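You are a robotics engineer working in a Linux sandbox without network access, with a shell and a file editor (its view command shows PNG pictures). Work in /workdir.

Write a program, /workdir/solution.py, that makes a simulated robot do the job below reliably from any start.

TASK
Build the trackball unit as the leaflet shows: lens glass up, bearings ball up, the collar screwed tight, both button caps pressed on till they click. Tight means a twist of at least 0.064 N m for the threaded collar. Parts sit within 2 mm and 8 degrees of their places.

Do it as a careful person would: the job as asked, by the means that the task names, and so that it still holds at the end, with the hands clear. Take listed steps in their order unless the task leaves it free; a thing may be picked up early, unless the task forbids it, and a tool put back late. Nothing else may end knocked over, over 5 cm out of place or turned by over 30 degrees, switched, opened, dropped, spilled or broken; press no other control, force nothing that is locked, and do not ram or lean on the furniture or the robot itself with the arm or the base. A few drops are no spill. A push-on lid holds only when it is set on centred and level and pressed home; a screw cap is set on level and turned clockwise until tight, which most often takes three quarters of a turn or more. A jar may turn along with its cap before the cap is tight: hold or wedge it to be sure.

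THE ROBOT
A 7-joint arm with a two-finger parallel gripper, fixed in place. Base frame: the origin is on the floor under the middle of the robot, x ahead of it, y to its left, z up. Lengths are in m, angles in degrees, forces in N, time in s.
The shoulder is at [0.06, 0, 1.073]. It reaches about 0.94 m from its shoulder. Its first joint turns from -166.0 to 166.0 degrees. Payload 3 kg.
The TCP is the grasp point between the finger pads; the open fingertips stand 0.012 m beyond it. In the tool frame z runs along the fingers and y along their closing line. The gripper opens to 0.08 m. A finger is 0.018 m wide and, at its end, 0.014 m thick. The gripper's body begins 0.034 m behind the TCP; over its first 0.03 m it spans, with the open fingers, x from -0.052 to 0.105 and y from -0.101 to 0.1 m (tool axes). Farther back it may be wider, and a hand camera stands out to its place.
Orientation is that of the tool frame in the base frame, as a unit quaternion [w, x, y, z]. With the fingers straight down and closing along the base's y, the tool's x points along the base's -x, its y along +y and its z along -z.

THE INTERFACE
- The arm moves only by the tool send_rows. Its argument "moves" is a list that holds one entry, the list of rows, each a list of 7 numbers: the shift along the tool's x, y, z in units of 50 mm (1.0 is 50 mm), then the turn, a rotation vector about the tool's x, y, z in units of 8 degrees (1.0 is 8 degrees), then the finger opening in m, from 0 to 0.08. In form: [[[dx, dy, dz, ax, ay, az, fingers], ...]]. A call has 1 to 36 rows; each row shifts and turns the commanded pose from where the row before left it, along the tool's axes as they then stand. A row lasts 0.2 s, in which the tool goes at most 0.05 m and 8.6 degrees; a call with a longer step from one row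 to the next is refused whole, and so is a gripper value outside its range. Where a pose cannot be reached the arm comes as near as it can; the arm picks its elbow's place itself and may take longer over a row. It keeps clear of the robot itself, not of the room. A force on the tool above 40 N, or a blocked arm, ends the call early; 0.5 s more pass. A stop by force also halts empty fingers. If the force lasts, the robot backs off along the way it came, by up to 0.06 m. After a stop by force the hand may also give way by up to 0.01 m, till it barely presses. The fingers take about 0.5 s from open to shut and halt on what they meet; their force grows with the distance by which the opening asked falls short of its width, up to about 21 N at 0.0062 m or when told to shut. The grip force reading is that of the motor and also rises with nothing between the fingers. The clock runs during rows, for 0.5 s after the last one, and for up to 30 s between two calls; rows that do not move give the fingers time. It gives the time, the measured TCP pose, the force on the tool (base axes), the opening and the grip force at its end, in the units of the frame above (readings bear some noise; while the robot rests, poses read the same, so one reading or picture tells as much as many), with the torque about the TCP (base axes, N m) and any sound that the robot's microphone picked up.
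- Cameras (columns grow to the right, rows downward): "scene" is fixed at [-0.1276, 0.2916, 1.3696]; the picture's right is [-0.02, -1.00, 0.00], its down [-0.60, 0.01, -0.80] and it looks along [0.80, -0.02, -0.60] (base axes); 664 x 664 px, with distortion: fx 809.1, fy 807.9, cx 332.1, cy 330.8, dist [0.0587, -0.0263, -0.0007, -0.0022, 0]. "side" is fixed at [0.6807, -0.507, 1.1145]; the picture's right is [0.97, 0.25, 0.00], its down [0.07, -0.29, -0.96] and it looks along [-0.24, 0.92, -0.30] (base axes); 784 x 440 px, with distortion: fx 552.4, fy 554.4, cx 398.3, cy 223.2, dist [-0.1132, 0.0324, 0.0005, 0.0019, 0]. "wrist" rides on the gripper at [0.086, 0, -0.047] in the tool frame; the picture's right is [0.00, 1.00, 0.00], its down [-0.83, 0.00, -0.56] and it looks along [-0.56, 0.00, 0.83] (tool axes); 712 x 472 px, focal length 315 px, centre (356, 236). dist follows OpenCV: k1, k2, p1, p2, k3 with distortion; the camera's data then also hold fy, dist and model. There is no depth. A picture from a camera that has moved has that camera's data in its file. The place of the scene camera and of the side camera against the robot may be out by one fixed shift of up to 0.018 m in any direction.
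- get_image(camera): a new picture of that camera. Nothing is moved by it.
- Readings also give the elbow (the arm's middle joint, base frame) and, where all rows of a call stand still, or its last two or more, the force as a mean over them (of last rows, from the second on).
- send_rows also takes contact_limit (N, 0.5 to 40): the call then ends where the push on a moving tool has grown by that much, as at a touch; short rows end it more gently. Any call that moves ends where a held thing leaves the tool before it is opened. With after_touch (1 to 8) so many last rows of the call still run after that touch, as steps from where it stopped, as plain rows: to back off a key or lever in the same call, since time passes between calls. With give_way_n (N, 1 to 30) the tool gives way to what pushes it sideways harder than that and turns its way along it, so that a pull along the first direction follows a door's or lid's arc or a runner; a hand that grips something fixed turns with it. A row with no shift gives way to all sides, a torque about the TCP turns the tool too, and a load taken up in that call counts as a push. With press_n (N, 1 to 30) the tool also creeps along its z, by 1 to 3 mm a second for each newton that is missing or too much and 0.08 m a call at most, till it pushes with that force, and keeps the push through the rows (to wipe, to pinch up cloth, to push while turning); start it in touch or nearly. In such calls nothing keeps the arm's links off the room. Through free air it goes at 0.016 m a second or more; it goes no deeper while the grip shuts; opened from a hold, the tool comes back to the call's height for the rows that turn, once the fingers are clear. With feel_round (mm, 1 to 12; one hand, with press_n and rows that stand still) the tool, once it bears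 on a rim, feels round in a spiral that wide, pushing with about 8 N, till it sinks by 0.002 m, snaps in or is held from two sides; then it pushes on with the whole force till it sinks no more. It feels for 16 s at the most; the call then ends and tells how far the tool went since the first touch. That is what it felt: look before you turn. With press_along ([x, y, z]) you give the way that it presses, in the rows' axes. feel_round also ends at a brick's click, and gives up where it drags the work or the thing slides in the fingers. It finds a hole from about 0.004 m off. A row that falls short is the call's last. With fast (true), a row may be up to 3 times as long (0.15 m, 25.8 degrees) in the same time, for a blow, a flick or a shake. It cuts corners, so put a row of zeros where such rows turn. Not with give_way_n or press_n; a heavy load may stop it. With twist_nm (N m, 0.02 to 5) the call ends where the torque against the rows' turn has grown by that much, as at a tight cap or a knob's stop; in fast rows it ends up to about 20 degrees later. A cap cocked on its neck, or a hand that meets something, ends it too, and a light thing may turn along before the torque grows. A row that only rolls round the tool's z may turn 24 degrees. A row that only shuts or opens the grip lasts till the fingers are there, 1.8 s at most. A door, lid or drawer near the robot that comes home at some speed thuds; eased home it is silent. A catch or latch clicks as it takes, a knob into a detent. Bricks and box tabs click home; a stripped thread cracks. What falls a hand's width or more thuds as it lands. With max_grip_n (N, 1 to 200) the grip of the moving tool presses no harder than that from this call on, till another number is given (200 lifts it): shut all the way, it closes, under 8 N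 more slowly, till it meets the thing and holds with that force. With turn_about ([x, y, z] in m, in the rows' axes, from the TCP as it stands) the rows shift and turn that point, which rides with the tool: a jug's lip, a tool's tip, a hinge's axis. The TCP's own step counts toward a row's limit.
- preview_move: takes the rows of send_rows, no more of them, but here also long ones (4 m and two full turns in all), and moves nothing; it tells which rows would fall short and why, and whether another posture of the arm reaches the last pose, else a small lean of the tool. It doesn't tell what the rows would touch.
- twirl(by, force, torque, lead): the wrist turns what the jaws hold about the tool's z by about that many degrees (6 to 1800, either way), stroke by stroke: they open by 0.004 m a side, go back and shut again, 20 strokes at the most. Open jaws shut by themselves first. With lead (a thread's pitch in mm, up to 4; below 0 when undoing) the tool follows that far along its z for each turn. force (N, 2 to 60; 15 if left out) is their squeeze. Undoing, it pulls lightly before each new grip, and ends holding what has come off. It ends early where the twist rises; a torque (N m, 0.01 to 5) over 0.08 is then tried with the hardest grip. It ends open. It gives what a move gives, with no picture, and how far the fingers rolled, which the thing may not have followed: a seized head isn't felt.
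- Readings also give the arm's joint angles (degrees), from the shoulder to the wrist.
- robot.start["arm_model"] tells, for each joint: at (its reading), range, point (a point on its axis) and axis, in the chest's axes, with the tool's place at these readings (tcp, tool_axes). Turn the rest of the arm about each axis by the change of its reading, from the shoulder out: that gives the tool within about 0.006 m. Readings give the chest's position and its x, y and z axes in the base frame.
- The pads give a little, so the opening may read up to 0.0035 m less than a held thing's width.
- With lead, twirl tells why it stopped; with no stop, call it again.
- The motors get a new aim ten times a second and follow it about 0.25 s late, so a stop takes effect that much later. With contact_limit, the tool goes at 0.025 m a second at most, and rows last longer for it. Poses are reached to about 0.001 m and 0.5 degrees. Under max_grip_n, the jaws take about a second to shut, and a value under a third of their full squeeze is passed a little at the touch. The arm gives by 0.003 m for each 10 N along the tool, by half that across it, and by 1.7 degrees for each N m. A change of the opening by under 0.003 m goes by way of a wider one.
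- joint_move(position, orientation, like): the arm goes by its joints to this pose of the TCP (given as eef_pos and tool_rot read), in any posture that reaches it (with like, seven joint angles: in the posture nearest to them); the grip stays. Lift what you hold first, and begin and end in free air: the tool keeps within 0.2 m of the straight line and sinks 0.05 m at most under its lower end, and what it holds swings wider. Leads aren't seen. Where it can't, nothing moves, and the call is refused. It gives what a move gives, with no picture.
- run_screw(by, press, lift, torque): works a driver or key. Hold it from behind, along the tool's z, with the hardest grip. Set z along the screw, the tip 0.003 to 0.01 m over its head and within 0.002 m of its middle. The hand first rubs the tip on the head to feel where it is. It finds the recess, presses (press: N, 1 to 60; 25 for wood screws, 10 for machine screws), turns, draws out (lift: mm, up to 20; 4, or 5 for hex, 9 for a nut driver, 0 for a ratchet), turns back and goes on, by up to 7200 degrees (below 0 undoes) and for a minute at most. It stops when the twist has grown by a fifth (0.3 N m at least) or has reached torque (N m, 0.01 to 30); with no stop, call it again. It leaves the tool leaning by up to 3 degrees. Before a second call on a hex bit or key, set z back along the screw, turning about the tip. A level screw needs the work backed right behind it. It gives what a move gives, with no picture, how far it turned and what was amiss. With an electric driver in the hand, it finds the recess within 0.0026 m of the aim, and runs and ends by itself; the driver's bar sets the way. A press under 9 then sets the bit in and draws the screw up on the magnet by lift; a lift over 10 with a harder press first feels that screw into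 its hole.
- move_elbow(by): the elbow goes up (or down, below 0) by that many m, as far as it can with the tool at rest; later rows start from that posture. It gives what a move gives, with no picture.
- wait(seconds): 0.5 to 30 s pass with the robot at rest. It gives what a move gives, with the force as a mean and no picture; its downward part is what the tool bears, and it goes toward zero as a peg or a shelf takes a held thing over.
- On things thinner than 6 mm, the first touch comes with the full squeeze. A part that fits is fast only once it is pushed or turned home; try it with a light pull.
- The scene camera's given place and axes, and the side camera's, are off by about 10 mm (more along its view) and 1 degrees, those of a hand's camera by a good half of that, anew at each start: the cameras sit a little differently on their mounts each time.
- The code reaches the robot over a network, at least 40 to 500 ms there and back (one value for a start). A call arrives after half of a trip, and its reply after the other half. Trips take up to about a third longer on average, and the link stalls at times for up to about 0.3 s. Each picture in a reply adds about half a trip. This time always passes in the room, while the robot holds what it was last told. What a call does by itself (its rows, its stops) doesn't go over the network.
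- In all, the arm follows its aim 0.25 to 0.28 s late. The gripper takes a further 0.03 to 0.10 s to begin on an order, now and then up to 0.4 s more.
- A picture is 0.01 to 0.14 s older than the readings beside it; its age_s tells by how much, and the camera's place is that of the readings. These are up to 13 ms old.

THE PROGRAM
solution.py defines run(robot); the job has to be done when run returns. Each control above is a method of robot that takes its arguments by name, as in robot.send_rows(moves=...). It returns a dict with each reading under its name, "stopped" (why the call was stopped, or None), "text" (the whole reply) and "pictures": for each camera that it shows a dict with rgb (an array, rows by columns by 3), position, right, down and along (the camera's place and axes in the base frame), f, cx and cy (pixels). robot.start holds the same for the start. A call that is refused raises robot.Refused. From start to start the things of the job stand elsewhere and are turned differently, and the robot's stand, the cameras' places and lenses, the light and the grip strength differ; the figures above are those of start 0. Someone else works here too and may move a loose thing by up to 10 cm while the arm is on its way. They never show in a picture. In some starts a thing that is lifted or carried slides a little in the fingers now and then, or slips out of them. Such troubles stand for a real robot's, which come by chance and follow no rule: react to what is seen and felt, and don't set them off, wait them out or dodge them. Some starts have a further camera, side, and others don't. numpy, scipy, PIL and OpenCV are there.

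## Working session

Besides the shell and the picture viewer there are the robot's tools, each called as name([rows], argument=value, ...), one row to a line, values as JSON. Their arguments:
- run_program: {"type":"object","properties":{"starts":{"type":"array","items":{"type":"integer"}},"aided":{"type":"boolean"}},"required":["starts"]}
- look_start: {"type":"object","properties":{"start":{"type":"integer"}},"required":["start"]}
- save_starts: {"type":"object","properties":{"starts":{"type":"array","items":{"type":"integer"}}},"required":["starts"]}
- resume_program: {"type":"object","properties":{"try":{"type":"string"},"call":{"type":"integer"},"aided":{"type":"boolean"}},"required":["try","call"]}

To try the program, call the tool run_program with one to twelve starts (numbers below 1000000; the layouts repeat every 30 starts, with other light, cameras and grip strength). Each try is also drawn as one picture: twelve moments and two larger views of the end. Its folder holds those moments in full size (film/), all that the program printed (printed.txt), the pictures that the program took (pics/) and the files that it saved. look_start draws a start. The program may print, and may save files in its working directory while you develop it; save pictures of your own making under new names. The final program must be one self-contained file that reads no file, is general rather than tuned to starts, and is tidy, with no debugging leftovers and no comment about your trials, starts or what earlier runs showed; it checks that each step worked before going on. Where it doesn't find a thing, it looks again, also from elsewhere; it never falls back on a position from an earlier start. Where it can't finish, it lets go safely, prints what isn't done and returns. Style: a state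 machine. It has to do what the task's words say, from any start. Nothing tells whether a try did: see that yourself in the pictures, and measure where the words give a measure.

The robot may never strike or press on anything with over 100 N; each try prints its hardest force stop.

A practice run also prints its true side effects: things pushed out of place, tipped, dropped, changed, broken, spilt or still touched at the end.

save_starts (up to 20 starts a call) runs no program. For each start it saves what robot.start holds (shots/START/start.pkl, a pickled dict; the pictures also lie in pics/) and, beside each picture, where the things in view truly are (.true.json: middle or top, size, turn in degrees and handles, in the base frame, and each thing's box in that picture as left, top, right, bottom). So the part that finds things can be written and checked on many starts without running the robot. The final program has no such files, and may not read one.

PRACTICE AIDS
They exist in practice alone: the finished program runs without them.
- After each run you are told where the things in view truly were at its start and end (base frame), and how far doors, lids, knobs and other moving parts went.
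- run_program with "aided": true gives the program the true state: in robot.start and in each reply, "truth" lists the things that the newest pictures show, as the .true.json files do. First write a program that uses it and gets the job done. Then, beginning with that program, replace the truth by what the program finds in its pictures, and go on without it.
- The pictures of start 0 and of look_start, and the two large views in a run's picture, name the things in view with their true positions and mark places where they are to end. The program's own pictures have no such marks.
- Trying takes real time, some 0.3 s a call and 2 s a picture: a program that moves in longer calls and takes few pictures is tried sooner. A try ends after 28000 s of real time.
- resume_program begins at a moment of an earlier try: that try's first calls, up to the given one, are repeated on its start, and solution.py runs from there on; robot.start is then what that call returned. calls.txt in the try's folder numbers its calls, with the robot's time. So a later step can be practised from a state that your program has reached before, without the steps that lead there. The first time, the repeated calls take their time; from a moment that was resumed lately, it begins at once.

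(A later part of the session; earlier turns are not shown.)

```bash
cd /workdir && ls && wc -l src/* && cat tmp/e34.py | head -250
```

```text
mk.py
pics
runs
shots
solution.py
src
start0
tmp
   112 src/00_head.py
   223 src/05_shapes.py
   149 src/10_arm.py
   158 src/20_view.py
   129 src/25_fit.py
   310 src/30_find.py
   229 src/40_world.py
   252 src/50_plan.py
   186 src/60_hand.py
   471 src/70_task.py
    22 src/dev_survey.py
    85 src/dev_tail.py
  2326 total
def sub(f,a,b):
    p='/workdir/src/'+f; s=open(p).read(); assert s.count(a)==1,(f,a,s.count(a)); open(p,'w').write(s.replace(a,b))
# the chip
sub('05_shapes.py','''BOARD = simple_kind("board", lathe((22, 0), (22, 1.6)), COLD,
                    lambda level, red, blue: (blue > 0.3) & (red < -0.1),
                    [(circle(3.3, 1.6, at), WARM) for at in PINS])
''','''DISC_TOP = 1.6
DISC, CHIP = lathe((22, 0), (22, DISC_TOP)), box((-7, 7), (-5, 5), (DISC_TOP, 4.8))
BOARD = Kind("board", [DISC, CHIP], [(DISC, COLD), *[(circle(3.3, DISC_TOP, at), WARM) for at in PINS]],
             lambda level, red, blue: (blue > 0.3) & (red < -0.1))
''')
sub('50_plan.py','BOSS_TOP + BOARD.height + CARRIER.height','BOSS_TOP + DISC_TOP + CARRIER.height')
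sub('30_find.py','top = 1.6 if thing.kind is BOARD','top = DISC_TOP if thing.kind is BOARD')
sub('30_find.py','''        upright = fit([view], upright, reaches=(4,))
        return [resting(kind, upright.p, floor, rot_z(hole_pattern_yaw(view, upright)))]
''','''        upright = fit([view], centred(view, upright, centre), reaches=(4,))
        if kind is BOARD and not top_shows(view, upright):
            return [centred(view, end_for_end(upright), centre)]
        return [resting(kind, upright.p, floor, rot_z(hole_pattern_yaw(view, upright)))]
''')
sub('30_find.py','''    """Whether the end that is taken for a part's top looks like it: glass, a steel ball, or a cap's closed side."""
''','''    """Whether the end that is taken for a part's top looks like it: a chip, glass, a steel ball or a closed side."""
    if thing.kind is BOARD:
        return sample(view.mask_of(BOARD), view.project(thing.at(circle(2, BOARD.height - 1)))).mean() < 0.6
''')
sub('30_find.py','''    if thing.kind not in (*SMALL, *CAPS):
        return thing
    ends = thing.at(np.outer((-2, 14), UP))
''','''    if thing.kind not in (BOARD, *SMALL, *CAPS):
        return thing
    ends = thing.at(np.outer((-2, min(14, thing.kind.height + 2)), UP))
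''')
sub('30_find.py','''        guesses = [placed(point, axes) for axes in attitudes]
''','''        guesses = [placed(point, axes) for axes in attitudes]
        if kind is BOARD:   # its rim looks the same from either side
            guesses = [guess for guess in guesses if sum(top_vote(view, guess) for view in views) >= 0]
''')
sub('70_task.py','''        if step.kind in SMALL and not any(top_shows(view, seen) for view in views):''','''        if step.kind in (BOARD, *SMALL) and not any(top_shows(view, seen) for view in views):''')
sub('70_task.py','''                world.stand = Thing(STAND, board.p - UP * STAND.height)''','''                world.stand = resting(STAND, board.p, board.bottom - STAND.height, np.eye(3))''')
# fingertips stay over the floor
sub('50_plan.py','''    return thing.bottom + (wanted if on_stand else max(wanted, 0.2))
''','''    floor = world.table + TRAY_FLOOR * (abs(world.tray.local(thing.p)[:2]) < TRAY.half - 3).all()
    return max(thing.bottom + (wanted if on_stand else max(wanted, 0.2)), floor + 0.2)
''')
# turning the board over
sub('50_plan.py','''PITCH_RANGES = ((-22, 45), (-26, 52), (-30, 60))   # the wider, the higher the hand must stay over the table
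''','''PITCH_RANGES = ((-22, 45), (-26, 52), (-30, 60))   # the wider, the higher the hand must stay over the table
FLIP_RANGE, FLIP_FALL = (-45, 78), 16   # a board that is turned over is let go from up to this high
''')
sub('50_plan.py','''    for turn, pitch, aside, tips in itertools''','''    ranges = PITCH_RANGES
    if thing.kind is BOARD and thing.tilt > 90:   # it cannot rest on its edge, so it has to go over in one move
        enough, ranges = 78, (*PITCH_RANGES, FLIP_RANGE)
    for turn, pitch, aside, tips in itertools''')
sub('50_plan.py','for limits in PITCH_RANGES}:','for limits in ranges}:')
sub('50_plan.py','''def lands_first(load, pitch):
    """Whether a held thing reaches the table before the body of the hand does."""
    height = Pose(np.zeros(3), 0, pitch).R[2]
    return (HAND_BODY @ height).min() - BODY_MARGIN - 1 > (load.at(load.kind.points) @ height).min()
''','''def body_level(axes):
    """The level, from the TCP, that the body of the hand needs to stay clear of."""
    return (HAND_BODY @ axes[2]).min() - BODY_MARGIN - 1


def fall(load, pitch):
    """How high over the table a held thing still is when the body of the hand can go no lower."""
    axes = Pose(np.zeros(3), 0, pitch).R
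    return load.carried(np.zeros(3), axes).bottom - body_level(axes)
''')
sub('50_plan.py','''    grasps = []
    for cost, hold, end''','''    grasps, allowed = [], FLIP_FALL * (thing.kind is BOARD and thing.tilt > 90)
    for cost, hold, end''')
sub('50_plan.py','''lands_first(thing.within(grasp.p, grasp.R), end)''','''fall(thing.within(grasp.p, grasp.R), end) < allowed''')
sub('50_plan.py','''            lowest = min(turned.bottom, (FINGER @ release.R[2]).min() - 0.3)
''','''            lowest = min(turned.bottom, (FINGER @ release.R[2]).min() - 0.3, body_level(release.R))
''')
sub('60_hand.py','''        lowest = min(self.held.bottom + 0.7, (FINGER @ arm.axes[2]).min() + arm.p[2] + 1)
        if arm.lower(arm.p[2] - lowest + table - 1.4, limit=3) and self.held.bottom > table + 15:
''','''        lowest = min(self.held.bottom - arm.p[2] + 0.7, (FINGER @ arm.axes[2]).min() + 1, body_level(arm.axes) + 1.4)
        if arm.lower(table - lowest - 1.4, limit=3) and arm.p[2] + lowest > table + 15:
''')
# drawing a flat part out of a nook
sub('50_plan.py','''def foot_suits(''','''def plan_drag(world, thing):
    """A way to draw a flat part, under the shut fingertips, out of a nook to where it can be gripped; or None."""
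    if thing.kind not in KEYED or 5 < thing.tilt < 175 or world.on_foot(thing):
        return None
    others, rim = world.without(thing), thing.at(thing.kind.points) * [1, 1, 0] + UP * (thing.bottom + 5)
    for shift in sorted((polar(30, heading) for heading in range(0, 360, 30)),
                        key=lambda shift: -others.distance(rim + shift).mean()):
        moved = thing.moved(shift)
        if (min(others.distance(rim + share * shift).min() for share in (0.25, 0.5, 0.75, 1)) > 0.5
                and moving_grasps(replace(others, loose=others.loose + [moved]), moved, 1)):
            for turn in sorted(range(-90, 195, 15), key=abs):
                touch = pinch(thing.middle, thing.top, azimuth(thing.p) + turn)
                if min(others.clearance(pose, 0) for pose in (touch, touch.shifted(shift))) > 1:
                    return Transfer(thing, touch, 0, touch.shifted(shift))
    return None


def foot_suits(''')
sub('60_hand.py','''    def check_load(self, view):''','''    def drag(self, transfer):
        """Draws a flat thing along under the shut fingertips."""
        arm, shift = self.arm, transfer.release.p - transfer.grasp.p
        self.travel(transfer.grasp.shifted(12 * UP))
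        arm.grip(0, 20)
        arm.lower(transfer.grasp.p[2] - 2, limit=2)
        arm.glide(arm.aim.shifted(shift), shift=3, press_n=3)
        arm.aim_here()
        arm.rise_to(transfer.grasp.p[2] + 30)
        arm.grip(60)
        self.world.loose = self.world.without(transfer.thing).loose + [transfer.thing.moved(shift)]

    def check_load(self, view):''')
sub('70_task.py','''        if not transfer:
            world.failed_grasps.clear()
            raise Trouble(f"the {thing.kind.name} cannot be gripped where it is")
        self.take(transfer)
        self.set_down(transfer.release)
        self.setbacks += 1
''','''        if transfer:
            self.take(transfer)
            self.set_down(transfer.release)
        else:
            world.failed_grasps.clear()
            transfer = plan_drag(world, thing)
            if not transfer:
                raise Trouble(f"the {thing.kind.name} cannot be gripped where it is")
            self.drag(transfer)
        self.setbacks += 1
''')
# no detour with a load
sub('10_arm.py','''        self.clicked = False
''','''        self.clicked = False
        self.fell_short = False   # whether a pose was out of reach in the arm's present posture
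''')
sub('10_arm.py','''                return "a pose is out of reach"
''','''                self.fell_short = True
                return "a pose is out of reach"
''')
sub('10_arm.py','''0, 130, 0, 45, 0])
''','''0, 130, 0, 45, 0])
        self.fell_short = False
''')
sub('60_hand.py','''        """Gives a twisted arm its plain posture back, high over the table."""
        if self.arm.twisted:
''','''        """Gives a twisted arm its plain posture back, high up; with a part in the hand, only if it has to be."""
        if self.arm.twisted and (self.arm.fell_short or not self.load):
''')
```

```bash
cd /workdir && cat src/00_head.py src/05_shapes.py src/10_arm.py
```

```text
"""Builds the trackball unit that the leaflet shows.

Lengths are in millimetres and angles in degrees; only class Arm and class View talk in metres.
"""
import itertools
from contextlib import suppress
from copy import copy
from dataclasses import dataclass, field, replace
from functools import cached_property, partial

import cv2
import numpy as np
from scipy import ndimage
from scipy.optimize import least_squares
from scipy.spatial import ConvexHull, KDTree
from scipy.spatial.transform import Rotation

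UP = np.array([0.0, 0.0, 1.0])
SHOULDER = np.array([60.0, 0.0, 1073.0])
UPPER_ARM, FOREARM = 326.5, 392.5
NOMINAL_TABLE = 740.0


class Trouble(Exception):
    """A step did not work; the state machine looks again and decides what to do."""


# ---------------------------------------------------------------- geometry

def rot_z(angle):
    c, s = np.cos(np.radians(angle)), np.sin(np.radians(angle))
    return np.array([[c, -s, 0], [s, c, 0], [0, 0, 1]])


def rot_y(angle):
    c, s = np.cos(np.radians(angle)), np.sin(np.radians(angle))
    return np.array([[c, 0, s], [0, 1, 0], [-s, 0, c]])


def polar(radius, angle, z=0.0):
    return rot_z(angle) @ [radius, 0, z]


def bearing_of(vector):
    return np.degrees(np.arctan2(vector[1], vector[0]))


def azimuth(point):
    return bearing_of(point - SHOULDER)


def around_robot(radius, angle, z):
    return SHOULDER * [1, 1, 0] + polar(radius, angle, z)


def wrap(angle, low=-180.0, period=360.0):
    return (angle - low) % period + low


def flat(vector):
    """Horizontal length."""
    return np.hypot(vector[..., 0], vector[..., 1])


@dataclass(frozen=True)
class Pose:
    """A tool pose: fingers down, turned by yaw, the camera's side lifted by pitch."""
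    p: np.ndarray
    yaw: float
    pitch: float = 0.0

    @property
    def R(self):
        return rot_z(self.yaw) @ np.diag([-1.0, 1.0, -1.0]) @ rot_y(self.pitch)

    def shifted(self, by):
        return replace(self, p=self.p + by)

    def at_height(self, z):
        return replace(self, p=np.array([self.p[0], self.p[1], z]))

    def turned(self, angle, pivot):
        return Pose(pivot + rot_z(angle) @ (self.p - pivot), self.yaw + angle, self.pitch)

    def unwound(self):
        """The same pose with its yaw in the range that the last joint covers."""
        ahead = azimuth(self.p)
        return replace(self, yaw=ahead + wrap(self.yaw - ahead, -135))

    def towards(self, other, share):
        return Pose(self.p + share * (other.p - self.p), self.yaw + share * (other.yaw - self.yaw),
                    self.pitch + share * (other.pitch - self.pitch))

    def steps_to(self, other, shift, turn):
        count = max(np.linalg.norm(other.p - self.p) / shift,
                    np.hypot(other.yaw - self.yaw, other.pitch - self.pitch) / turn, 1)
        count = int(np.ceil(count - 1e-6))
        return [self.towards(other, (i + 1) / count) for i in range(count)]

    def spare_reach(self):
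        """How much farther the arm could stretch; negative where the pose is out of reach or may flip the wrist."""
        along = self.R[:, 2]
        flange = self.p - 207 * along - SHOULDER
        outward = flange - along * (flange @ along)
        wrist = flange - 88 * outward / np.linalg.norm(outward)
        span = np.linalg.norm(wrist)
        elbow_up = np.arccos(min(1, (FOREARM ** 2 + span ** 2 - UPPER_ARM ** 2) / (2 * FOREARM * span)))
        forearm_dip = np.degrees(np.arctan2(-wrist[2], flat(wrist)) + elbow_up) + 12
        bend = np.degrees(np.arctan2(-along[2], along @ polar(1, bearing_of(wrist)))) - forearm_dip
        if not -108 <= self.yaw - azimuth(self.p) <= 198 or abs(self.pitch) > 13 and bend < 4:
            return -100.0
        return UPPER_ARM + FOREARM - span
# ---------------------------------------------------------------- shapes

def circle(radius, z, at=(0, 0), count=36):
    angles = np.arange(count) * 2 * np.pi / count
    return np.c_[at[0] + radius * np.cos(angles), at[1] + radius * np.sin(angles), np.full(count, z)]


def lathe(*profile, at=(0, 0)):
    """Points of a body of revolution with these (radius, z) rings."""
    return np.vstack([circle(radius, z, at) for radius, z in profile])


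def sphere(radius, z):
    return lathe(*[(radius * np.cos(a), z + radius * np.sin(a)) for a in np.radians(np.arange(-85, 90, 10))])


def slab(half_x, half_y, corner, *profile):
    """Points of a rounded rectangle with these (inset, z) rings."""
    rings = []
    for inset, z in profile:
        arc = circle(corner - inset, z)
        rings.append(arc + np.sign(arc.round(6)) * [half_x - corner, half_y - corner, 0])
    return np.vstack(rings)


def box(x, y, z):
    return np.array(list(itertools.product(x, y, z)), float)


def finger_bodies(opening):
    """Convex pieces of the two fingers in the tool frame."""
    inner = opening / 2
    tip = box((-9, 9), (inner - 1, inner + 14.5), (12, -8))
    shank = np.vstack([box((-9, 9), (inner + 3, inner + 16), (10,)),
                       box((-10.5, 10.5), (inner + 9, inner + 27), (-40,))])
    return [piece * [1, side, 1] for piece in (tip, shank) for side in (1, -1)]


# Edge contrasts: weights on red, green and blue by which the inside exceeds the outside.
BRIGHT = np.array([0.3, 0.6, 0.1])
DARK = -BRIGHT
WARM = np.array([1.0, 0.0, -1.0])
AMBER = np.array([0.4, 0.0, -1.0])
RED = np.array([0.3, -0.9, -0.1])
COLD = np.array([-0.7, -0.3, 0.0])


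@dataclass(eq=False)
class Kind:
    """A sort of thing, with its origin in the middle of its underside."""
    name: str
    bodies: list            # convex pieces that it is made of
    outline: list           # (convex piece, contrast) pairs whose edges show: the body, then marks on top
    colour: object = None   # test on (level, redness, blueness)
    count: int = 1
    knob: tuple = None      # height and radius of a mirror ball on it, which shows no steady edge

    @cached_property
    def points(self):
        return np.vstack(self.bodies)

    @cached_property
    def skin(self):
        """Points all over its convex hull."""
        corners = self.points[ConvexHull(self.points).simplices].transpose(1, 0, 2)
        points = np.vstack([a + share * (b - a) for share in np.arange(0, 1, 0.04)
                            for a, b in itertools.permutations(corners, 2)])
        return points[np.unique(np.round(points), axis=0, return_index=True)[1]]

    @cached_property
    def height(self):
        return self.points[:, 2].max()

    @cached_property
    def half(self):
        return self.points[:, :2].max(0)

    @cached_property
    def tipping(self):
        """The tilt beyond which it falls on its side."""
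        return np.degrees(np.arctan2(self.half.min(), self.height / 2))

    @cached_property
    def prisms(self):
        """Its pieces as upright prisms with round corners: (middle, half size, corner radius)."""
        prisms = []
        for body in self.bodies:
            middle, half = (body.max(0) + body.min(0)) / 2, np.ptp(body, axis=0) / 2
            corner = (half[:2].sum() - abs(body - middle)[:, :2].sum(1).max()) / (2 - np.sqrt(2))
            prisms.append((middle, half, min(corner, *half[:2])))
        return prisms


def simple_kind(name, body, contrast, colour, marks=(), count=1):
    return Kind(name, [body], [(body, contrast), *marks], colour, count)


def surroundings(level, stride):
    """The brightness that prevails round each pixel."""
    return cv2.resize(ndimage.median_filter(level[stride // 2::stride, stride // 2::stride], 13), level.shape[::-1])


def ivory(level, red, blue):
    bright = level > 1.15 * np.clip(surroundings(level, 12), 0.65, 1)
    return bright & (abs(blue + 0.06) < 0.045) & (abs(red - 0.04) < 0.04)


def glassy(level, red, blue):
    return (level > 0.22) & (blue - red > 0.12) & (red > -0.55) & (abs(blue - 0.1) < 0.15)


def black_or_glassy(level, red, blue):
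    black = (level < np.clip(0.6 * surroundings(level, 7), 0.1, 0.36)) & (red > -0.55)
    return black | glassy(level, red, blue)


PINS = [polar(17.5, angle) for angle in (30, 150)]
POCKETS = [polar(13, angle) for angle in (90, 210, 330)]
SWITCHES = [polar(47, angle) for angle in (0, 180)]
PLATE_TOP, BOSS_TOP, PIN_TOP, TRAY_FLOOR, BOARD_STAND = 16.0, 24.0, 35.0, 4.0, 13.0

PLATE = slab(64, 38, 16, (6, 0), (0, 3.2), (0, 14), (1.5, PLATE_TOP))
HOUSINGS = [box((-3.83, 3.83), (-9.83, 9.83), (PLATE_TOP, 22.2)) + at for at in SWITCHES]
PLUNGERS = [box((-1.47, 1.47), (-6.97, -3.03), (22.5, 23.0)) + at for at in SWITCHES]
BOSS = lathe((23, PLATE_TOP), (23, BOSS_TOP))
FOOT = Kind("foot", [PLATE, *HOUSINGS, BOSS, *[lathe((2, BOSS_TOP), (2, PIN_TOP), at=at) for at in PINS]],
            [(PLATE, DARK), *[(body, DARK) for body in HOUSINGS], *[(body, BRIGHT) for body in PLUNGERS]])
TRAY = Kind("tray", [slab(90, 75, 7, (0, 0), (0, 9.5))], [(slab(90, 75, 7, (0.4, 8.4)), BRIGHT)])
STAND = Kind("board stand", [lathe((16, 0), (16, BOARD_STAND - TRAY_FLOOR))], [])
LEAFLET_LEAN = np.tan(np.radians(30))
LEAFLET_FACE = np.array([[x, y, z] for x in (-210, 210) for y, z in ((2, 3.5), (150, 260))], float)
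LEAFLET = Kind("leaflet", [np.vstack([LEAFLET_FACE, box((-210, 210), (-1, 196), (0,))])], [(LEAFLET_FACE, BRIGHT)])

DISC_TOP = 1.6
DISC, CHIP = lathe((22, 0), (22, DISC_TOP)), box((-7, 7), (-5, 5), (DISC_TOP, 4.8))
BOARD = Kind("board", [DISC, CHIP], [(DISC, COLD), *[(circle(3.3, DISC_TOP, at), WARM) for at in PINS]],
             lambda level, red, blue: (blue > 0.3) & (red < -0.1))
CARRIER = simple_kind("carrier", lathe((22, 0), (22, 14)), WARM,
                      lambda level, red, blue: (abs(blue + 0.2) < 0.1) & (abs(red - 0.09) < 0.08) & (level > 0.4),
                      [(circle(6.11, 14), DARK), *[(circle(5.11, 14, at), DARK) for at in POCKETS],
                       *[(circle(2.18, 14, at), DARK) for at in PINS]])
LENS = simple_kind("lens", lathe((5.7, 0), (5.9, 1), (5.9, 13)), DARK, black_or_glassy, [(circle(4.27, 13), BRIGHT)])
BEARING = Kind("bearing", [np.vstack([lathe((5, 0), (5, 11.5)), sphere(3, 13)])],
               [(lathe((4.65, 0), (4.97, 0.4), (4.97, 10.6), (3.35, 12.05)), AMBER), (circle(2.86, 12.1), -WARM)],
               lambda level, red, blue: (blue < -0.27) & (abs(red - 0.18) < 0.17), count=3, knob=(13, 3.5))
BALL = Kind("ball", [sphere(17, 17)], [(sphere(16.7, 17), RED)], lambda level, red, blue: (red > 0.6) & (blue > -0.25))
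COLLAR = simple_kind("collar", lathe((27, 0), (27.1, 30), (26.3, 36), (23.9, 44), (19.4, 52)), COLD,
                     lambda level, red, blue: (red < -0.45) & (blue < 0.27))
CAP_BODY = slab(9.85, 19.8, 4.1, (0, 0), (0, 10.5), (0.4, 11.4), (1.3, 11.85))
ORANGE_CAP = simple_kind("orange cap", CAP_BODY, AMBER, lambda level, red, blue: (red > 0.4) & (blue < -0.3))
WHITE_CAP = simple_kind("white cap", CAP_BODY, 4 * WARM + 0.3 * BRIGHT, ivory,
                        [(slab(9.85, 19.8, 4.1, (0.3, 11.2)), BRIGHT)])
SHADED_CAP = simple_kind("white cap in the hand's shadow", CAP_BODY, DARK, None)
SOCKET = simple_kind("socket", box((-4, 4), (-10, 10), (0,)), DARK, None)   # in the underside of a cap
PARTS = (BOARD, COLLAR, BALL, CARRIER, ORANGE_CAP, WHITE_CAP, BEARING, LENS)
CAPS, SMALL, KEYED = (ORANGE_CAP, WHITE_CAP), (LENS, BEARING), (BOARD, CARRIER, ORANGE_CAP, WHITE_CAP)


@dataclass(eq=False)
class Thing:
    kind: Kind
    p: np.ndarray
    R: np.ndarray = field(default_factory=lambda: np.eye(3))
    score: float = 0.0
    sunk: float = -np.inf   # level below which it is out of sight

    @property
    def yaw(self):
        return bearing_of(self.R[:, 0])

    @property
    def tilt(self):
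        return np.degrees(np.arccos(np.clip(self.R[2, 2], -1, 1)))

    @property
    def middle(self):
        return self.at(UP * self.kind.height / 2)

    @property
    def bottom(self):
        return self.at(self.kind.points)[:, 2].min()

    @property
    def top(self):
        return self.at(self.kind.points)[:, 2].max()

    @property
    def bodies(self):
        return [self.at(body) for body in self.kind.bodies]

    def at(self, local):
        return local @ self.R.T + self.p

    def local(self, points):
        return (points - self.p) @ self.R

    def within(self, origin, axes):
        """This thing as seen from a frame."""
        return replace(self, p=(self.p - origin) @ axes, R=axes.T @ self.R)

    def carried(self, origin, axes):
        """The reverse of within."""
        return replace(self, p=origin + axes @ self.p, R=axes @ self.R)

    def moved(self, shift=0.0, turn=np.eye(3)):
        """Shifted, and turned about its middle."""
        return replace(self, p=self.middle + shift + turn @ (self.p - self.middle), R=turn @ self.R)


def resting(kind, xy, floor, R):
    """A thing with its middle over xy that rests on this level."""
    thing = Thing(kind, np.zeros(3), R)
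    return thing.moved(np.array([*(xy[:2] - thing.middle[:2]), floor - thing.bottom]))


def settled(thing, floor):
    """How a thing comes to rest when it is let go just over a level."""
    leaning = polar(1, bearing_of(thing.R[:, 2]) + 90)
    tilt = 90 if abs(thing.tilt - 90) < 90 - thing.kind.tipping else 180 * (thing.tilt > 90)
    turn = Rotation.from_rotvec(leaning * (tilt - thing.tilt), degrees=True)
    return resting(thing.kind, thing.middle, floor, turn.as_matrix() @ thing.R)


# ---------------------------------------------------------------- the arm

LIGHT_TOUCH = 1.4   # N
GIVE = 0.3          # mm that the arm gives for each N


def tool_place(reply):
    return 1000 * np.array(reply["eef_pos"])


def tool_axes(reply):
    w, x, y, z = reply["tool_rot"]
    return Rotation.from_quat([x, y, z, w]).as_matrix()


class Arm:
    """Sends rows and keeps track of the pose that the arm was last told to take."""

    def __init__(self, robot):
        self.robot = robot
        self.reply = robot.start
        self.opening = 80.0
        self.squeeze = 200
        self.clicked = False
        self.fell_short = False   # whether a pose was out of reach in the arm's present posture
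        self.aim = self.measured()
        self.aim_axes = self.axes

    @property
    def p(self):
        return tool_place(self.reply)

    @property
    def axes(self):
        return tool_axes(self.reply)

    @property
    def width(self):
        return 1000 * self.reply["grip_width"]

    @property
    def force(self):
        return np.array(self.reply.get("mean force", self.reply["wrist_force"]))

    @property
    def twist(self):
        """The torque against a clockwise turn, in N m."""
        return self.reply["wrist_torque"][2]

    @property
    def twisted(self):
        """Whether the elbow or the wrist has drifted to where the arm loses reach."""
        angles = self.reply["joint angles"]
        return abs(angles[2]) > 48 or abs(angles[4]) > 105

    def measured(self):
        axes = self.axes
        yaw = bearing_of(axes[:, 1]) - 90
        return Pose(self.p, yaw, np.degrees(np.arctan2(axes[2, 0], -axes[2, 2]))).unwound()

    def send(self, rows, **options):
        """Runs the rows; returns why they were stopped, or None."""
        for first in range(0, len(rows), 36):
            batch = [[float(value) for value in row] for row in rows[first:first + 36]]
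            self.reply = self.robot.send_rows(moves=[batch], max_grip_n=self.squeeze, **options)
            self.clicked |= any(word in str(self.reply.get("heard")) for word in ("snap", "click"))
            if self.reply["stopped"]:
                return self.reply["stopped"]
            if "out of reach" in self.reply["text"]:
                self.fell_short = True
                return "a pose is out of reach"
        return None

    def move(self, *poses, shift=40, turn=8, rest=0, **options):
        """Goes through the poses in straight lines; returns why it was stopped, or None."""
        rows = []
        for goal in poses:
            for pose in self.aim.steps_to(goal, shift, turn):
                step = self.aim_axes.T @ (pose.p - self.aim.p) / 50
                twist = Rotation.from_matrix(self.aim_axes.T @ pose.R).as_rotvec(degrees=True) / 8
                rows.append([*step, *twist, self.opening / 1000])
                self.aim, self.aim_axes = pose, pose.R
        stopped = self.send(rows + [[0] * 6 + [self.opening / 1000]] * rest, **options)
        if stopped:
            self.aim_here()
        return stopped

    def glide(self, *poses, **options):
        """A move that should meet nothing."""
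        stopped = self.move(*poses, **options)
        if stopped:
            raise Trouble(stopped)

    def roll(self, angle, pace, **options):
        """Turns about the tool's own axis, clockwise as seen from above; returns why it was stopped, or None."""
        count = int(np.ceil(abs(angle) / pace))
        rows = [[0, 0, 0, 0, 0, angle / count / 8, self.opening / 1000] for _ in range(count)]
        stopped = self.send(rows, **options)
        self.aim_here()
        return stopped

    def untwist(self, pose):
        """Goes to a pose by the joints, with the elbow up and the wrist straight."""
        x, y, z, w = Rotation.from_matrix(pose.R).as_quat().tolist()
        self.reply = self.robot.joint_move(position=(pose.p / 1000).tolist(), orientation=[w, x, y, z],
                                           like=[float(azimuth(pose.p)), 5, 0, 130, 0, 45, 0])
        self.fell_short = False
        self.aim_here()

    def aim_here(self):
        self.aim, self.aim_axes = self.measured(), self.axes

    def settle(self, goal, within):
        """Comes down onto a pose, and again with the miss allowed for, until it is hit closely or something is felt."""
        self.glide(goal.shifted(4 * UP), rest=2)
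        miss = 0.3 * (self.p - self.aim.p) * [1, 1, 0]
        for _ in range(5):
            self.glide(goal.shifted(2.5 * UP - miss), goal.shifted(-miss), rest=2)
            if flat(self.p - goal.p) < within or self.force[2] > LIGHT_TOUCH:
                return
            miss += 0.7 * (self.p - goal.p)

    def lower(self, z, limit):
        """Goes straight down to z, or until it touches something; returns whether it touched."""
        drop = self.p[2] - z
        stages = [self.aim.shifted(UP * (left - drop)) for left in (4.5, 3, 1.5) if left < drop - 1]
        return bool(self.move(*stages, self.aim.shifted(-UP * drop), shift=2.5, contact_limit=limit))

    def press(self, force, **options):
        """Pushes straight down with the fingers shut on what they hold."""
        self.send([[0] * 7] * 6, press_n=force, press_along=(-UP @ self.axes).tolist(), **options)
        self.aim_here()

    def ease_off(self):
        """Takes the weight off fingertips that bear on something, since they would catch on it as they move."""
        for least in (0.8, 0.4, 0.4):
            if self.force[2] <= LIGHT_TOUCH:
                return
            self.glide(self.aim.shifted(UP * np.clip(GIVE * self.force[2], least, 1.5)), rest=2)

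    def rise_to(self, z):
        self.glide(self.aim.shifted(UP * max(0, z - self.p[2])), shift=8, rest=2)

    def grip(self, opening, squeeze=None):
        self.opening = float(np.clip(opening, 0, 80))
        self.squeeze = squeeze or self.squeeze
        self.send([[0] * 6 + [self.opening / 1000]])
```

```bash
cd /workdir && cat src/50_plan.py src/60_hand.py
```

```text
# ---------------------------------------------------------------- the leaflet's steps, and grasps for them

def radial_stances(at, pitch=0):
    """With the camera outside, which is preferred, or over the foot."""
    return (bearing_of(at) + 180, pitch), (bearing_of(at), 0)


@dataclass(eq=False)
class Step:
    """One part and its place; heights are over the underside of the foot."""
    kind: Kind
    at: np.ndarray            # its place on the foot
    home: float               # height of its underside when it is in place
    entry: float              # height at which it meets what guides it
    release: float            # height at which it is let go
    tips: float               # height of the fingertips over its underside while it is held
    stances: tuple = tuple((yaw, 0) for yaw in range(0, 360, 15))   # the tool's yaw to the foot, and its pitch
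    offset: float = 0.0       # the fingers keep this much farther from the foot's middle than the part

    def goal(self, foot, z=None):
        return Thing(self.kind, foot.at(self.at + UP * (self.home if z is None else z)), foot.R)

    def aside(self, foot):
        return self.offset * foot.R @ self.at / max(np.linalg.norm(self.at), 1)


CARRIER_TOP = BOSS_TOP + DISC_TOP + CARRIER.height
MIDDLE = np.zeros(3)
PITCHES = (-26, -22, -10, 0, 10, 20, 30, 45, 52)
PITCH_RANGES = ((-22, 45), (-26, 52), (-30, 60))   # the wider, the higher the hand must stay over the table
FLIP_RANGE, FLIP_FALL = (-45, 78), 16   # a board that is turned over is let go from up to this high
STEPS = (
    Step(BOARD, MIDDLE, BOSS_TOP, PIN_TOP, BOSS_TOP + 3.2, -2.5),
    Step(CARRIER, MIDDLE, CARRIER_TOP - 14, PIN_TOP, CARRIER_TOP - 14, 4),
    Step(LENS, MIDDLE, 28.4, CARRIER_TOP, 35, 6),
    *[Step(BEARING, at, 33.3, CARRIER_TOP, 35.6, 5.5, radial_stances(at), 2) for at in POCKETS],
    Step(BALL, MIDDLE, 44.2, 48, 45.4, 9),
    Step(COLLAR, MIDDLE, PLATE_TOP, CARRIER_TOP, 20.5, 22),
    # The hand leans outward over a cap, or its back would bear on the ball.
    *[Step(kind, at, 16.8, 23, 16.8, 5.5, radial_stances(at, -3.5)) for kind, at in zip(CAPS, SWITCHES)],
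)


@dataclass
class Transfer:
    """Where the hand takes a thing, and where it lets it go."""
    thing: Thing
    grasp: Pose
    opening: float
    release: Pose


def width_across(thing, yaw):
    """The width between fingers that close on a thing at this yaw; the foot is held by its boss."""
    return np.ptp(thing.at(BOSS if thing.kind is FOOT else thing.kind.points) @ polar(1, yaw + 90))


def pinch(place, tips, yaw, pitch=0.0, aside=0.0):
    """The pose with the fingers round place and their lowest corner at the height tips."""
    pose = Pose(np.zeros(3), yaw, pitch)
    corners = np.array([[-9, 0, 12], [9, 0, 12]]) @ pose.R.T
    lead = pose.R @ [np.clip(aside - pitch / 5, -9, 9), 0, 12]
    return pose.shifted([*(place - lead)[:2], tips - corners[:, 2].min()]).unwound()


def tip_height(world, thing, wanted):
    """The height of the fingertips round a thing; they reach below it only where it is on the stand."""
    on_stand = world.stand and thing.bottom > world.stand.top - 2 and flat(thing.p - world.stand.p) < 15
    floor = world.table + TRAY_FLOOR * (abs(world.tray.local(thing.p)[:2]) < TRAY.half - 3).all()
    return max(thing.bottom + (wanted if on_stand else max(wanted, 0.2)), floor + 0.2)


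def grasp_room(world, thing, pose):
    """Free space round a grasp as the fingers come in and shut, and the opening to come in with."""
    others, width = world.without(thing), width_across(thing, pose.yaw)
    if any(np.linalg.norm(pose.p - failed.p) < 4 and abs(wrap(pose.yaw - failed.yaw, -90, 180)) < 12
           and abs(pose.pitch - failed.pitch) < 5 for failed in world.failed_grasps):
        return 0, 0
    for gap in (12, 6):
        room = others.clearance(pose, width + gap)
        if room > 2:
            break
    return min(room, gap, others.clearance(pose, width + 1) + 0.5) if room > 0 else room, width + gap


def mount_poses(world, step, margin=3):
    """The tool poses at which a step can be done, each with its merit."""
    goal, poses = step.goal(world.foot, step.release), []
    others = replace(world, foot=None, fitted=[])
    for rank, (yaw, pitch) in enumerate(step.stances):
        pose = pinch(goal.p + step.aside(world.foot), goal.p[2] + step.tips, world.foot.yaw + yaw, pitch)
        room = min(others.clearance(pose, width_across(goal, pose.yaw) + 8), pose.spare_reach() - 5)
        if room > margin:
            liked = -20 * rank if len(step.stances) == 2 else -abs(pose.yaw - azimuth(pose.p)) / 30
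            poses.append((min(room, 15) + liked, pose))
    return poses


def plan_mounting(world, step, thing):
    """The best way to take a thing straight to its place, or None."""
    if thing.tilt > 10:
        return None
    goal, places = step.goal(world.foot), mount_poses(world.without(thing), step)
    rooms, plans = {}, []
    for merit, place in places:
        if thing.kind in KEYED:
            yaws = [place.yaw + thing.yaw - goal.yaw + half for half in ((0, 180) if thing.kind in CAPS else (0,))]
        else:
            yaws = range(0, 360, 10)
        for yaw in yaws:
            aside = rot_z(yaw - place.yaw) @ step.aside(world.foot)
            grasp = pinch(thing.p + aside, tip_height(world, thing, step.tips), yaw, place.pitch)
            key = tuple(np.round([*grasp.p, grasp.yaw, grasp.pitch], 1))
            if key not in rooms:
                rooms[key] = grasp_room(world, thing, grasp)
            room, opening = rooms[key]
            if room > 1:
                worth = merit + 3 * room - abs(grasp.yaw - place.yaw) / 40
                plans.append((worth, Transfer(thing, grasp, opening, place)))
    return max(plans, key=lambda plan: plan[0])[1] if plans else None


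def grip_flaw(thing, pose):
    """How far the fingers are from meeting a thing squarely, as a slope that friction has to bear."""
    local = (thing.at(thing.kind.skin) - pose.p) @ pose.R
    beyond_pads = np.maximum(abs(local[:, 0]) - 9, local[:, 2] - 12)
    held, near = local[beyond_pads < -0.7], local[beyond_pads < 1.3]
    if len(held) < 6:
        return np.inf
    across, spots = held[:, 1], held[:, ::2]
    skew = KDTree(spots[across > across.max() - 0.25]).query(spots[across < across.min() + 0.25])[0].min()
    return max(skew / max(np.ptp(across), 1), (np.ptp(near[:, 1]) - np.ptp(across)) / 4)


def holds(world, thing):
    """Ways to hold a thing however it rests: (cost, what pinch takes, pitch to let go at).

    One that leans, lies or is upside down is best held so that the wrist can right it.
    """
    leans = 10 < thing.tilt < 170
    heading = bearing_of(thing.R[:, 2]) if leans else thing.yaw
    lowest = tip_height(world, thing, -3 if thing.kind is BOARD else 1.3)
    levels = sorted({max(thing.middle[2] - depth, lowest) for depth in (10, 6, 4, 2.5, 1, -1.5)})
    place = thing.at(UP * 8.5) if thing.kind in SMALL and abs(thing.tilt - 90) < 45 else thing.middle
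    enough = 90 + 0.55 * (90 - thing.kind.tipping) if thing.tilt > 135 else max(27, 0.6 * thing.kind.tipping)
    ranges = PITCH_RANGES
    if thing.kind is BOARD and thing.tilt > 90:   # it cannot rest on its edge, so it has to go over in one move
        enough, ranges = 78, (*PITCH_RANGES, FLIP_RANGE)
    for turn, pitch, aside, tips in itertools.product(range(0, 360, 15), PITCHES, (0, -6, 6, -11, 11), levels):
        if abs(aside - pitch / 5) > 11.5:
            continue
        hold, cost = (place, tips, heading + turn, pitch, aside), abs(pitch) / 5 + abs(aside) + tips - levels[0]
        yield cost, hold, pitch
        if leans:
            senses = {0: (-1,), 180: (1,)}.get(turn, ())
        else:
            senses = (-1, 1) if thing.tilt > 10 and (turn % 180 == 0 or thing.kind not in CAPS) else ()
        for upright in pitch + thing.tilt * np.array(senses):
            for end in {np.clip(upright, *limits) for limits in ranges}:
                if abs(upright - end) < enough:
                    yield cost + abs(upright - end) * thing.kind.tipping / 120 - 120, hold, end


def body_level(axes):
    """The level, from the TCP, that the body of the hand needs to stay clear of."""
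    return (HAND_BODY @ axes[2]).min() - BODY_MARGIN - 1


def fall(load, pitch):
    """How high over the table a held thing still is when the body of the hand can go no lower."""
    axes = Pose(np.zeros(3), 0, pitch).R
    return load.carried(np.zeros(3), axes).bottom - body_level(axes)


def moving_grasps(world, thing, count):
    """Grasps good enough to carry a thing to another spot: (pose, opening, pitch to let go at); best first."""
    grasps, allowed = [], FLIP_FALL * (thing.kind is BOARD and thing.tilt > 90)
    for cost, hold, end in sorted(holds(world, thing), key=lambda hold: hold[0]):
        grasp = pinch(*hold)
        possible = grasp.spare_reach() > 5 and fall(thing.within(grasp.p, grasp.R), end) < allowed
        flaw = grip_flaw(thing, grasp) if possible else np.inf
        room, opening = grasp_room(world, thing, grasp) if flaw < 0.4 else (0, 0)
        if room > 0.5:
            grasps.append((cost + 30 * flaw - 2 * min(room, 6) - min(grasp.spare_reach(), 25) / 5, grasp, opening, end))
        if len(grasps) == count:
            break
    return [grasp[1:] for grasp in sorted(grasps, key=lambda grasp: grasp[0])]


def plan_move(world, thing):
    """A way to put a thing, stood up if it lies, on a spot from which it can go on; or None."""
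    others, grasps = world.without(thing), moving_grasps(world, thing, 30)
    step = next(step for step in STEPS[len(world.fitted):] if step.kind is thing.kind)
    for (grasp, opening, pitch), spot in itertools.product(grasps[:6], others.free_spots(thing.p)[:60:6]):
        load = thing.within(grasp.p, grasp.R)
        for turn in sorted(range(-180, 180, 30), key=abs):
            release = Pose(np.zeros(3), grasp.yaw + turn + azimuth(spot) - azimuth(thing.p), pitch)
            turned = load.carried(release.p, release.R)
            lowest = min(turned.bottom, (FINGER @ release.R[2]).min() - 0.3, body_level(release.R))
            release = release.shifted([*(spot - turned.middle)[:2], spot[2] - lowest]).unwound()
            put = settled(load.carried(release.p, release.R), spot[2])
            after = replace(others, loose=others.loose + [put])
            if others.clearance(release, opening) > 0.5 and (
                    plan_mounting(after, step, put) if put.tilt < 10 else
                    any(first.pitch != last for first, _, last in moving_grasps(after, put, 1))):
                return Transfer(thing, grasp, opening, release)
    return None


def plan_drag(world, thing):
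    """A way to draw a flat part, under the shut fingertips, out of a nook to where it can be gripped; or None."""
    if thing.kind not in KEYED or 5 < thing.tilt < 175 or world.on_foot(thing):
        return None
    others, rim = world.without(thing), thing.at(thing.kind.points) * [1, 1, 0] + UP * (thing.bottom + 5)
    for shift in sorted((polar(30, heading) for heading in range(0, 360, 30)),
                        key=lambda shift: -others.distance(rim + shift).mean()):
        moved = thing.moved(shift)
        if (min(others.distance(rim + share * shift).min() for share in (0.25, 0.5, 0.75, 1)) > 0.5
                and moving_grasps(replace(others, loose=others.loose + [moved]), moved, 1)):
            for turn in sorted(range(-90, 195, 15), key=abs):
                touch = pinch(thing.middle, thing.top, azimuth(thing.p) + turn)
                if min(others.clearance(pose, 0) for pose in (touch, touch.shifted(shift))) > 1:
                    return Transfer(thing, touch, 0, touch.shifted(shift))
    return None


def foot_suits(world, margin=4):
    """Whether the hand can do every step with the foot where it is; loose parts will be gone by then."""
    bare = replace(world, loose=[])
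    return all(len(mount_poses(bare, step, margin)) >= (10 if len(step.stances) > 2 else 1) for step in STEPS[::-1])


def plan_foot_shift(world, lengths, margin):
    """The smallest slide of the foot after which it suits, or None."""
    foot, inward = world.foot, azimuth(world.foot.p) + 180
    others, rim = replace(world, foot=None, fitted=[], table=-np.inf), slab(64, 38, 16, (0, 8))
    rim = np.vstack([rim + share * (np.roll(rim, 1, 0) - rim) for share in np.arange(0, 1, 0.05)])
    options = itertools.product(lengths, (0, -20, 20, -45, 45, -70, 70), (0, -13, 13, -26, 26))
    for length, side, turn in sorted(options, key=lambda option: option[0] + abs(option[2]) / 2 + abs(option[1]) / 20):
        shift = polar(length, inward + side)
        way = [foot.moved(shift * share, rot_z(turn * share)) for share in np.linspace(0.1, 1, 10)]
        after = replace(world, foot=way[-1])
        if min(others.distance(stage.at(rim)).min() for stage in way) < 4 or not foot_suits(after, margin):
            continue
        for pitch, yaw in itertools.product((0, -10, 10, 20), sorted(range(-90, 195, 15), key=abs)):
            grasp = pinch(foot.p, foot.p[2] + PLATE_TOP + 1.5, azimuth(foot.p) + yaw, pitch)
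            release = grasp.turned(turn, foot.p).shifted(shift)
            if world.clearance(grasp, 54) > 1 and after.clearance(release, 54) > 1:
                return Transfer(foot, grasp, 54, release)
    return None


# ---------------------------------------------------------------- looking and carrying

SLIDING = freedoms([(0.5, 0, 0), (0, 0.05, 0), (0, 0, 1.5)], [(0, 0.7, 0), (0, 0, 0.7)])   # in the tool's axes
SQUEEZE = {BOARD: 14, BALL: 16, COLLAR: 14}


def fit_load(views, load):
    """The held part as these pictures show it, and whether it has slid."""
    views = [view.in_tool_frame() for view in views]
    looks = [load, replace(load, kind=SHADED_CAP)] if load.kind is WHITE_CAP else [load]
    steady = best_fit(views, looks, ways=SLIDING, reaches=(4, 2, 2))
    slid = best_fit(views, [look.moved(UP * z) for look in looks for z in (2, 3.5, 5, -2)],
                    ways=SLIDING, reaches=(3, 2, 2))
    apart = np.linalg.norm(slid.p - steady.p)
    has_slid = apart > 1.2 and slid.score > steady.score + 0.04 * apart
    return replace(slid if has_slid else steady, kind=load.kind), has_slid


class Hand:
    """The arm and its camera at work among the things of the world."""

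    def __init__(self, robot):
        self.robot = robot
        self.arm = Arm(robot)
        self.world = World()
        self.optics = Optics()
        self.load = None        # the held part, in the tool's frame
        self.load_width = 0.0

    @property
    def held(self):
        return self.load.carried(self.arm.p, self.arm.axes)

    @property
    def holding(self):
        return bool(self.load) and self.arm.width > max(3, self.load_width - 7)

    @property
    def upright_pitch(self):
        """The tool's pitch at which the held part is upright."""
        axis = self.load.R[:, 2]
        return np.degrees(np.arctan2(axis[0], -axis[2]))

    def picture(self):
        return View(self.robot.get_image(camera="wrist")["pictures"]["wrist"], self.arm.reply, self.optics)

    def refit(self, views, thing, ways=ON_LEVEL, reaches=(5, 3, 2, 2)):
        return fit(views, thing, ways, reaches, partial(self.world.hiding, thing=thing, load=self.load))

    def travel(self, goal, opening=None):
        """Goes over everything to a pose, setting the fingers on the way, and comes down warily."""
        arm = self.arm
        arm.aim_here()
        way = self.world.route(arm.aim, goal, max(arm.width, opening or 0), self.load)
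        if way is None:
            raise Trouble("there is no free way")
        if opening:
            arm.glide(way[0])
            arm.opening = min(opening, 80)
        pace = 16 if self.load else 40
        if way[-1].p[2] < goal.p[2] + 5:
            arm.glide(*way, goal, shift=pace, rest=2)
        else:
            arm.glide(*way, shift=pace, rest=1)
            arm.glide(goal, shift=5, rest=2, contact_limit=6)

    def straighten(self):
        """Gives a twisted arm its plain posture back, high up; with a part in the hand, only if it has to be."""
        if self.arm.twisted and (self.arm.fell_short or not self.load):
            heading = azimuth(self.arm.p)
            home = Pose(around_robot(470, heading, self.world.table + 190), heading)
            with suppress(Trouble):
                self.travel(home)
            self.arm.untwist(home)

    def look_from(self, pose, opening=None):
        self.straighten()
        self.travel(pose, opening)
        return self.picture()

    def inspect(self, target, turns, distance, pitch=20):
        """Pictures of a spot from sides that are about these angles apart."""
        poses = self.world.viewpoints(target, distance, pitch) or self.world.viewpoints(target, distance + 90, pitch)
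        if not poses:
            return []

        def nearest(yaw):
            return min(poses, key=lambda pose: abs(wrap(pose.yaw - yaw)))

        first = min(poses, key=lambda pose: abs(pose.yaw - self.arm.aim.yaw) / 10 + sum(
            abs(wrap(nearest(pose.yaw + turn).yaw - pose.yaw - turn)) for turn in turns))
        chosen = {pose.yaw: pose for pose in (nearest(first.yaw + turn) for turn in turns)}
        order = sorted(chosen, reverse=bool(self.arm.aim.yaw > np.mean(list(chosen))))
        return [self.look_from(chosen[yaw]) for yaw in order]

    def take(self, transfer):
        """Grips a thing after a last look at it."""
        arm, thing, grasp = self.arm, transfer.thing, transfer.grasp
        tips = (FINGER @ grasp.R[2]).min()
        above = grasp.at_height(thing.top + 10 - tips)
        view = self.look_from(above, transfer.opening)
        visible = view.open_pixels(self.world.hiding(view, thing))
        in_sight = thing.kind is FOOT or patch_match(view, thing, visible) is not None
        seen = self.refit([view], thing, reaches=(7, 4, 2, 2)) if in_sight else thing
        self.world = self.world.without(thing)
        if seen.score < 0.3 or flat(seen.p - thing.p) > 4:
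            raise Trouble(f"the {thing.kind.name} is not where it was")
        turn = wrap(seen.yaw - thing.yaw) if thing.kind in KEYED else 0
        grasp = grasp.turned(turn, thing.middle).shifted(seen.middle - thing.middle)
        self.world.failed_grasps.append(grasp)   # until it is known to hold
        arm.glide(grasp.at_height(above.p[2] - 5))
        on_floor = grasp.p[2] + tips < thing.bottom + 0.5 < self.world.table + BOARD_STAND - 2
        if arm.lower(grasp.p[2] - on_floor, limit=4) and arm.p[2] > grasp.p[2] + 2:
            raise Trouble("the fingers met something")
        if on_floor:
            arm.ease_off()
            arm.grip(0, 5)
        arm.grip(0, SQUEEZE.get(thing.kind, 20))
        if not -3.5 - 3 * (thing.tilt > 10) < arm.width - width_across(seen, grasp.yaw) < 1.5 + (thing.tilt > 10):
            raise Trouble(f"the fingers did not get the {thing.kind.name}")
        self.world.failed_grasps.pop()
        across = arm.axes[:, 1]
        seen = seen.moved(across * ((arm.p - seen.middle) @ across))
        if thing.kind in CAPS and thing.tilt < 10:
            seen = seen.moved(turn=rot_z(wrap(bearing_of(across) - bearing_of(seen.R[:, 1]), -45, 90)))
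        self.load, self.load_width = seen.within(arm.p, arm.axes), arm.width

    def drag(self, transfer):
        """Draws a flat thing along under the shut fingertips."""
        arm, shift = self.arm, transfer.release.p - transfer.grasp.p
        self.travel(transfer.grasp.shifted(12 * UP))
        arm.grip(0, 20)
        arm.lower(transfer.grasp.p[2] - 2, limit=2)
        arm.glide(arm.aim.shifted(shift), shift=3, press_n=3)
        arm.aim_here()
        arm.rise_to(transfer.grasp.p[2] + 30)
        arm.grip(60)
        self.world.loose = self.world.without(transfer.thing).loose + [transfer.thing.moved(shift)]

    def check_load(self, view):
        """Measures how the held part sits, since it may have slid; returns whether it was made out."""
        arm, here = self.arm, self.arm.aim
        if not self.holding:
            raise Trouble(f"the {self.load.kind.name} has left the fingers")
        seen, slid = fit_load([view], self.load)
        self.note(" load", seen.score, slid, seen.p - self.load.p, seen.tilt)
        if slid or seen.score < 0.4:
            # What lies behind the part may feign or hide its outline, so it is looked at against another background.
            arm.glide(here.shifted(45 * UP), shift=8, rest=2)
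            views = [view, self.picture()]
            arm.glide(here, shift=8, rest=2)
            seen, slid = fit_load(views[0 if slid else 1:], self.load)
            self.note(" load again", seen.score, slid, seen.p - self.load.p, seen.tilt)
        if seen.score > 0.4:
            self.load = seen
        return seen.score > 0.4

    def pose_for(self, goal, yaw):
        """The tool pose, near this yaw, that brings the held part upright onto goal."""
        pose = Pose(np.zeros(3), yaw, np.clip(self.upright_pitch, -12, 12))
        if goal.kind in KEYED:
            period = 180 if goal.kind in CAPS else 360
            miss = goal.yaw - self.load.carried(pose.p, pose.R).yaw
            pose = pose.turned(wrap(miss, -period / 2, period), pose.p)
        return pose.shifted(goal.p - pose.R @ self.load.p)

    def let_go(self):
        """Opens the fingers and lifts them clear; returns the part as it was left."""
        part, self.load = self.held, None
        self.arm.grip(self.arm.width + (6 if part.kind in SMALL else 10))
        self.arm.rise_to(part.top + 24)
        return part

    def set_down(self, release):
        """Puts the held part on the table, from a pose at which it touches that, after a look at the spot."""
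        arm, table = self.arm, self.world.table
        view = self.look_from(release.shifted(58 * UP))
        self.check_load(view)
        self.world.update([view], self.held)
        if replace(self.world, table=-np.inf).clearance(release, arm.width + 10, self.load) < 0.5:
            raise Trouble("the spot is not free")
        arm.glide(release.shifted(24 * UP), shift=5, rest=2, contact_limit=4)
        lowest = min(self.held.bottom - arm.p[2] + 0.7, (FINGER @ arm.axes[2]).min() + 1, body_level(arm.axes) + 1.4)
        if arm.lower(table - lowest - 1.4, limit=3) and arm.p[2] + lowest > table + 15:
            raise Trouble("the spot is not free")
        self.world.loose.append(settled(self.let_go(), table))
```

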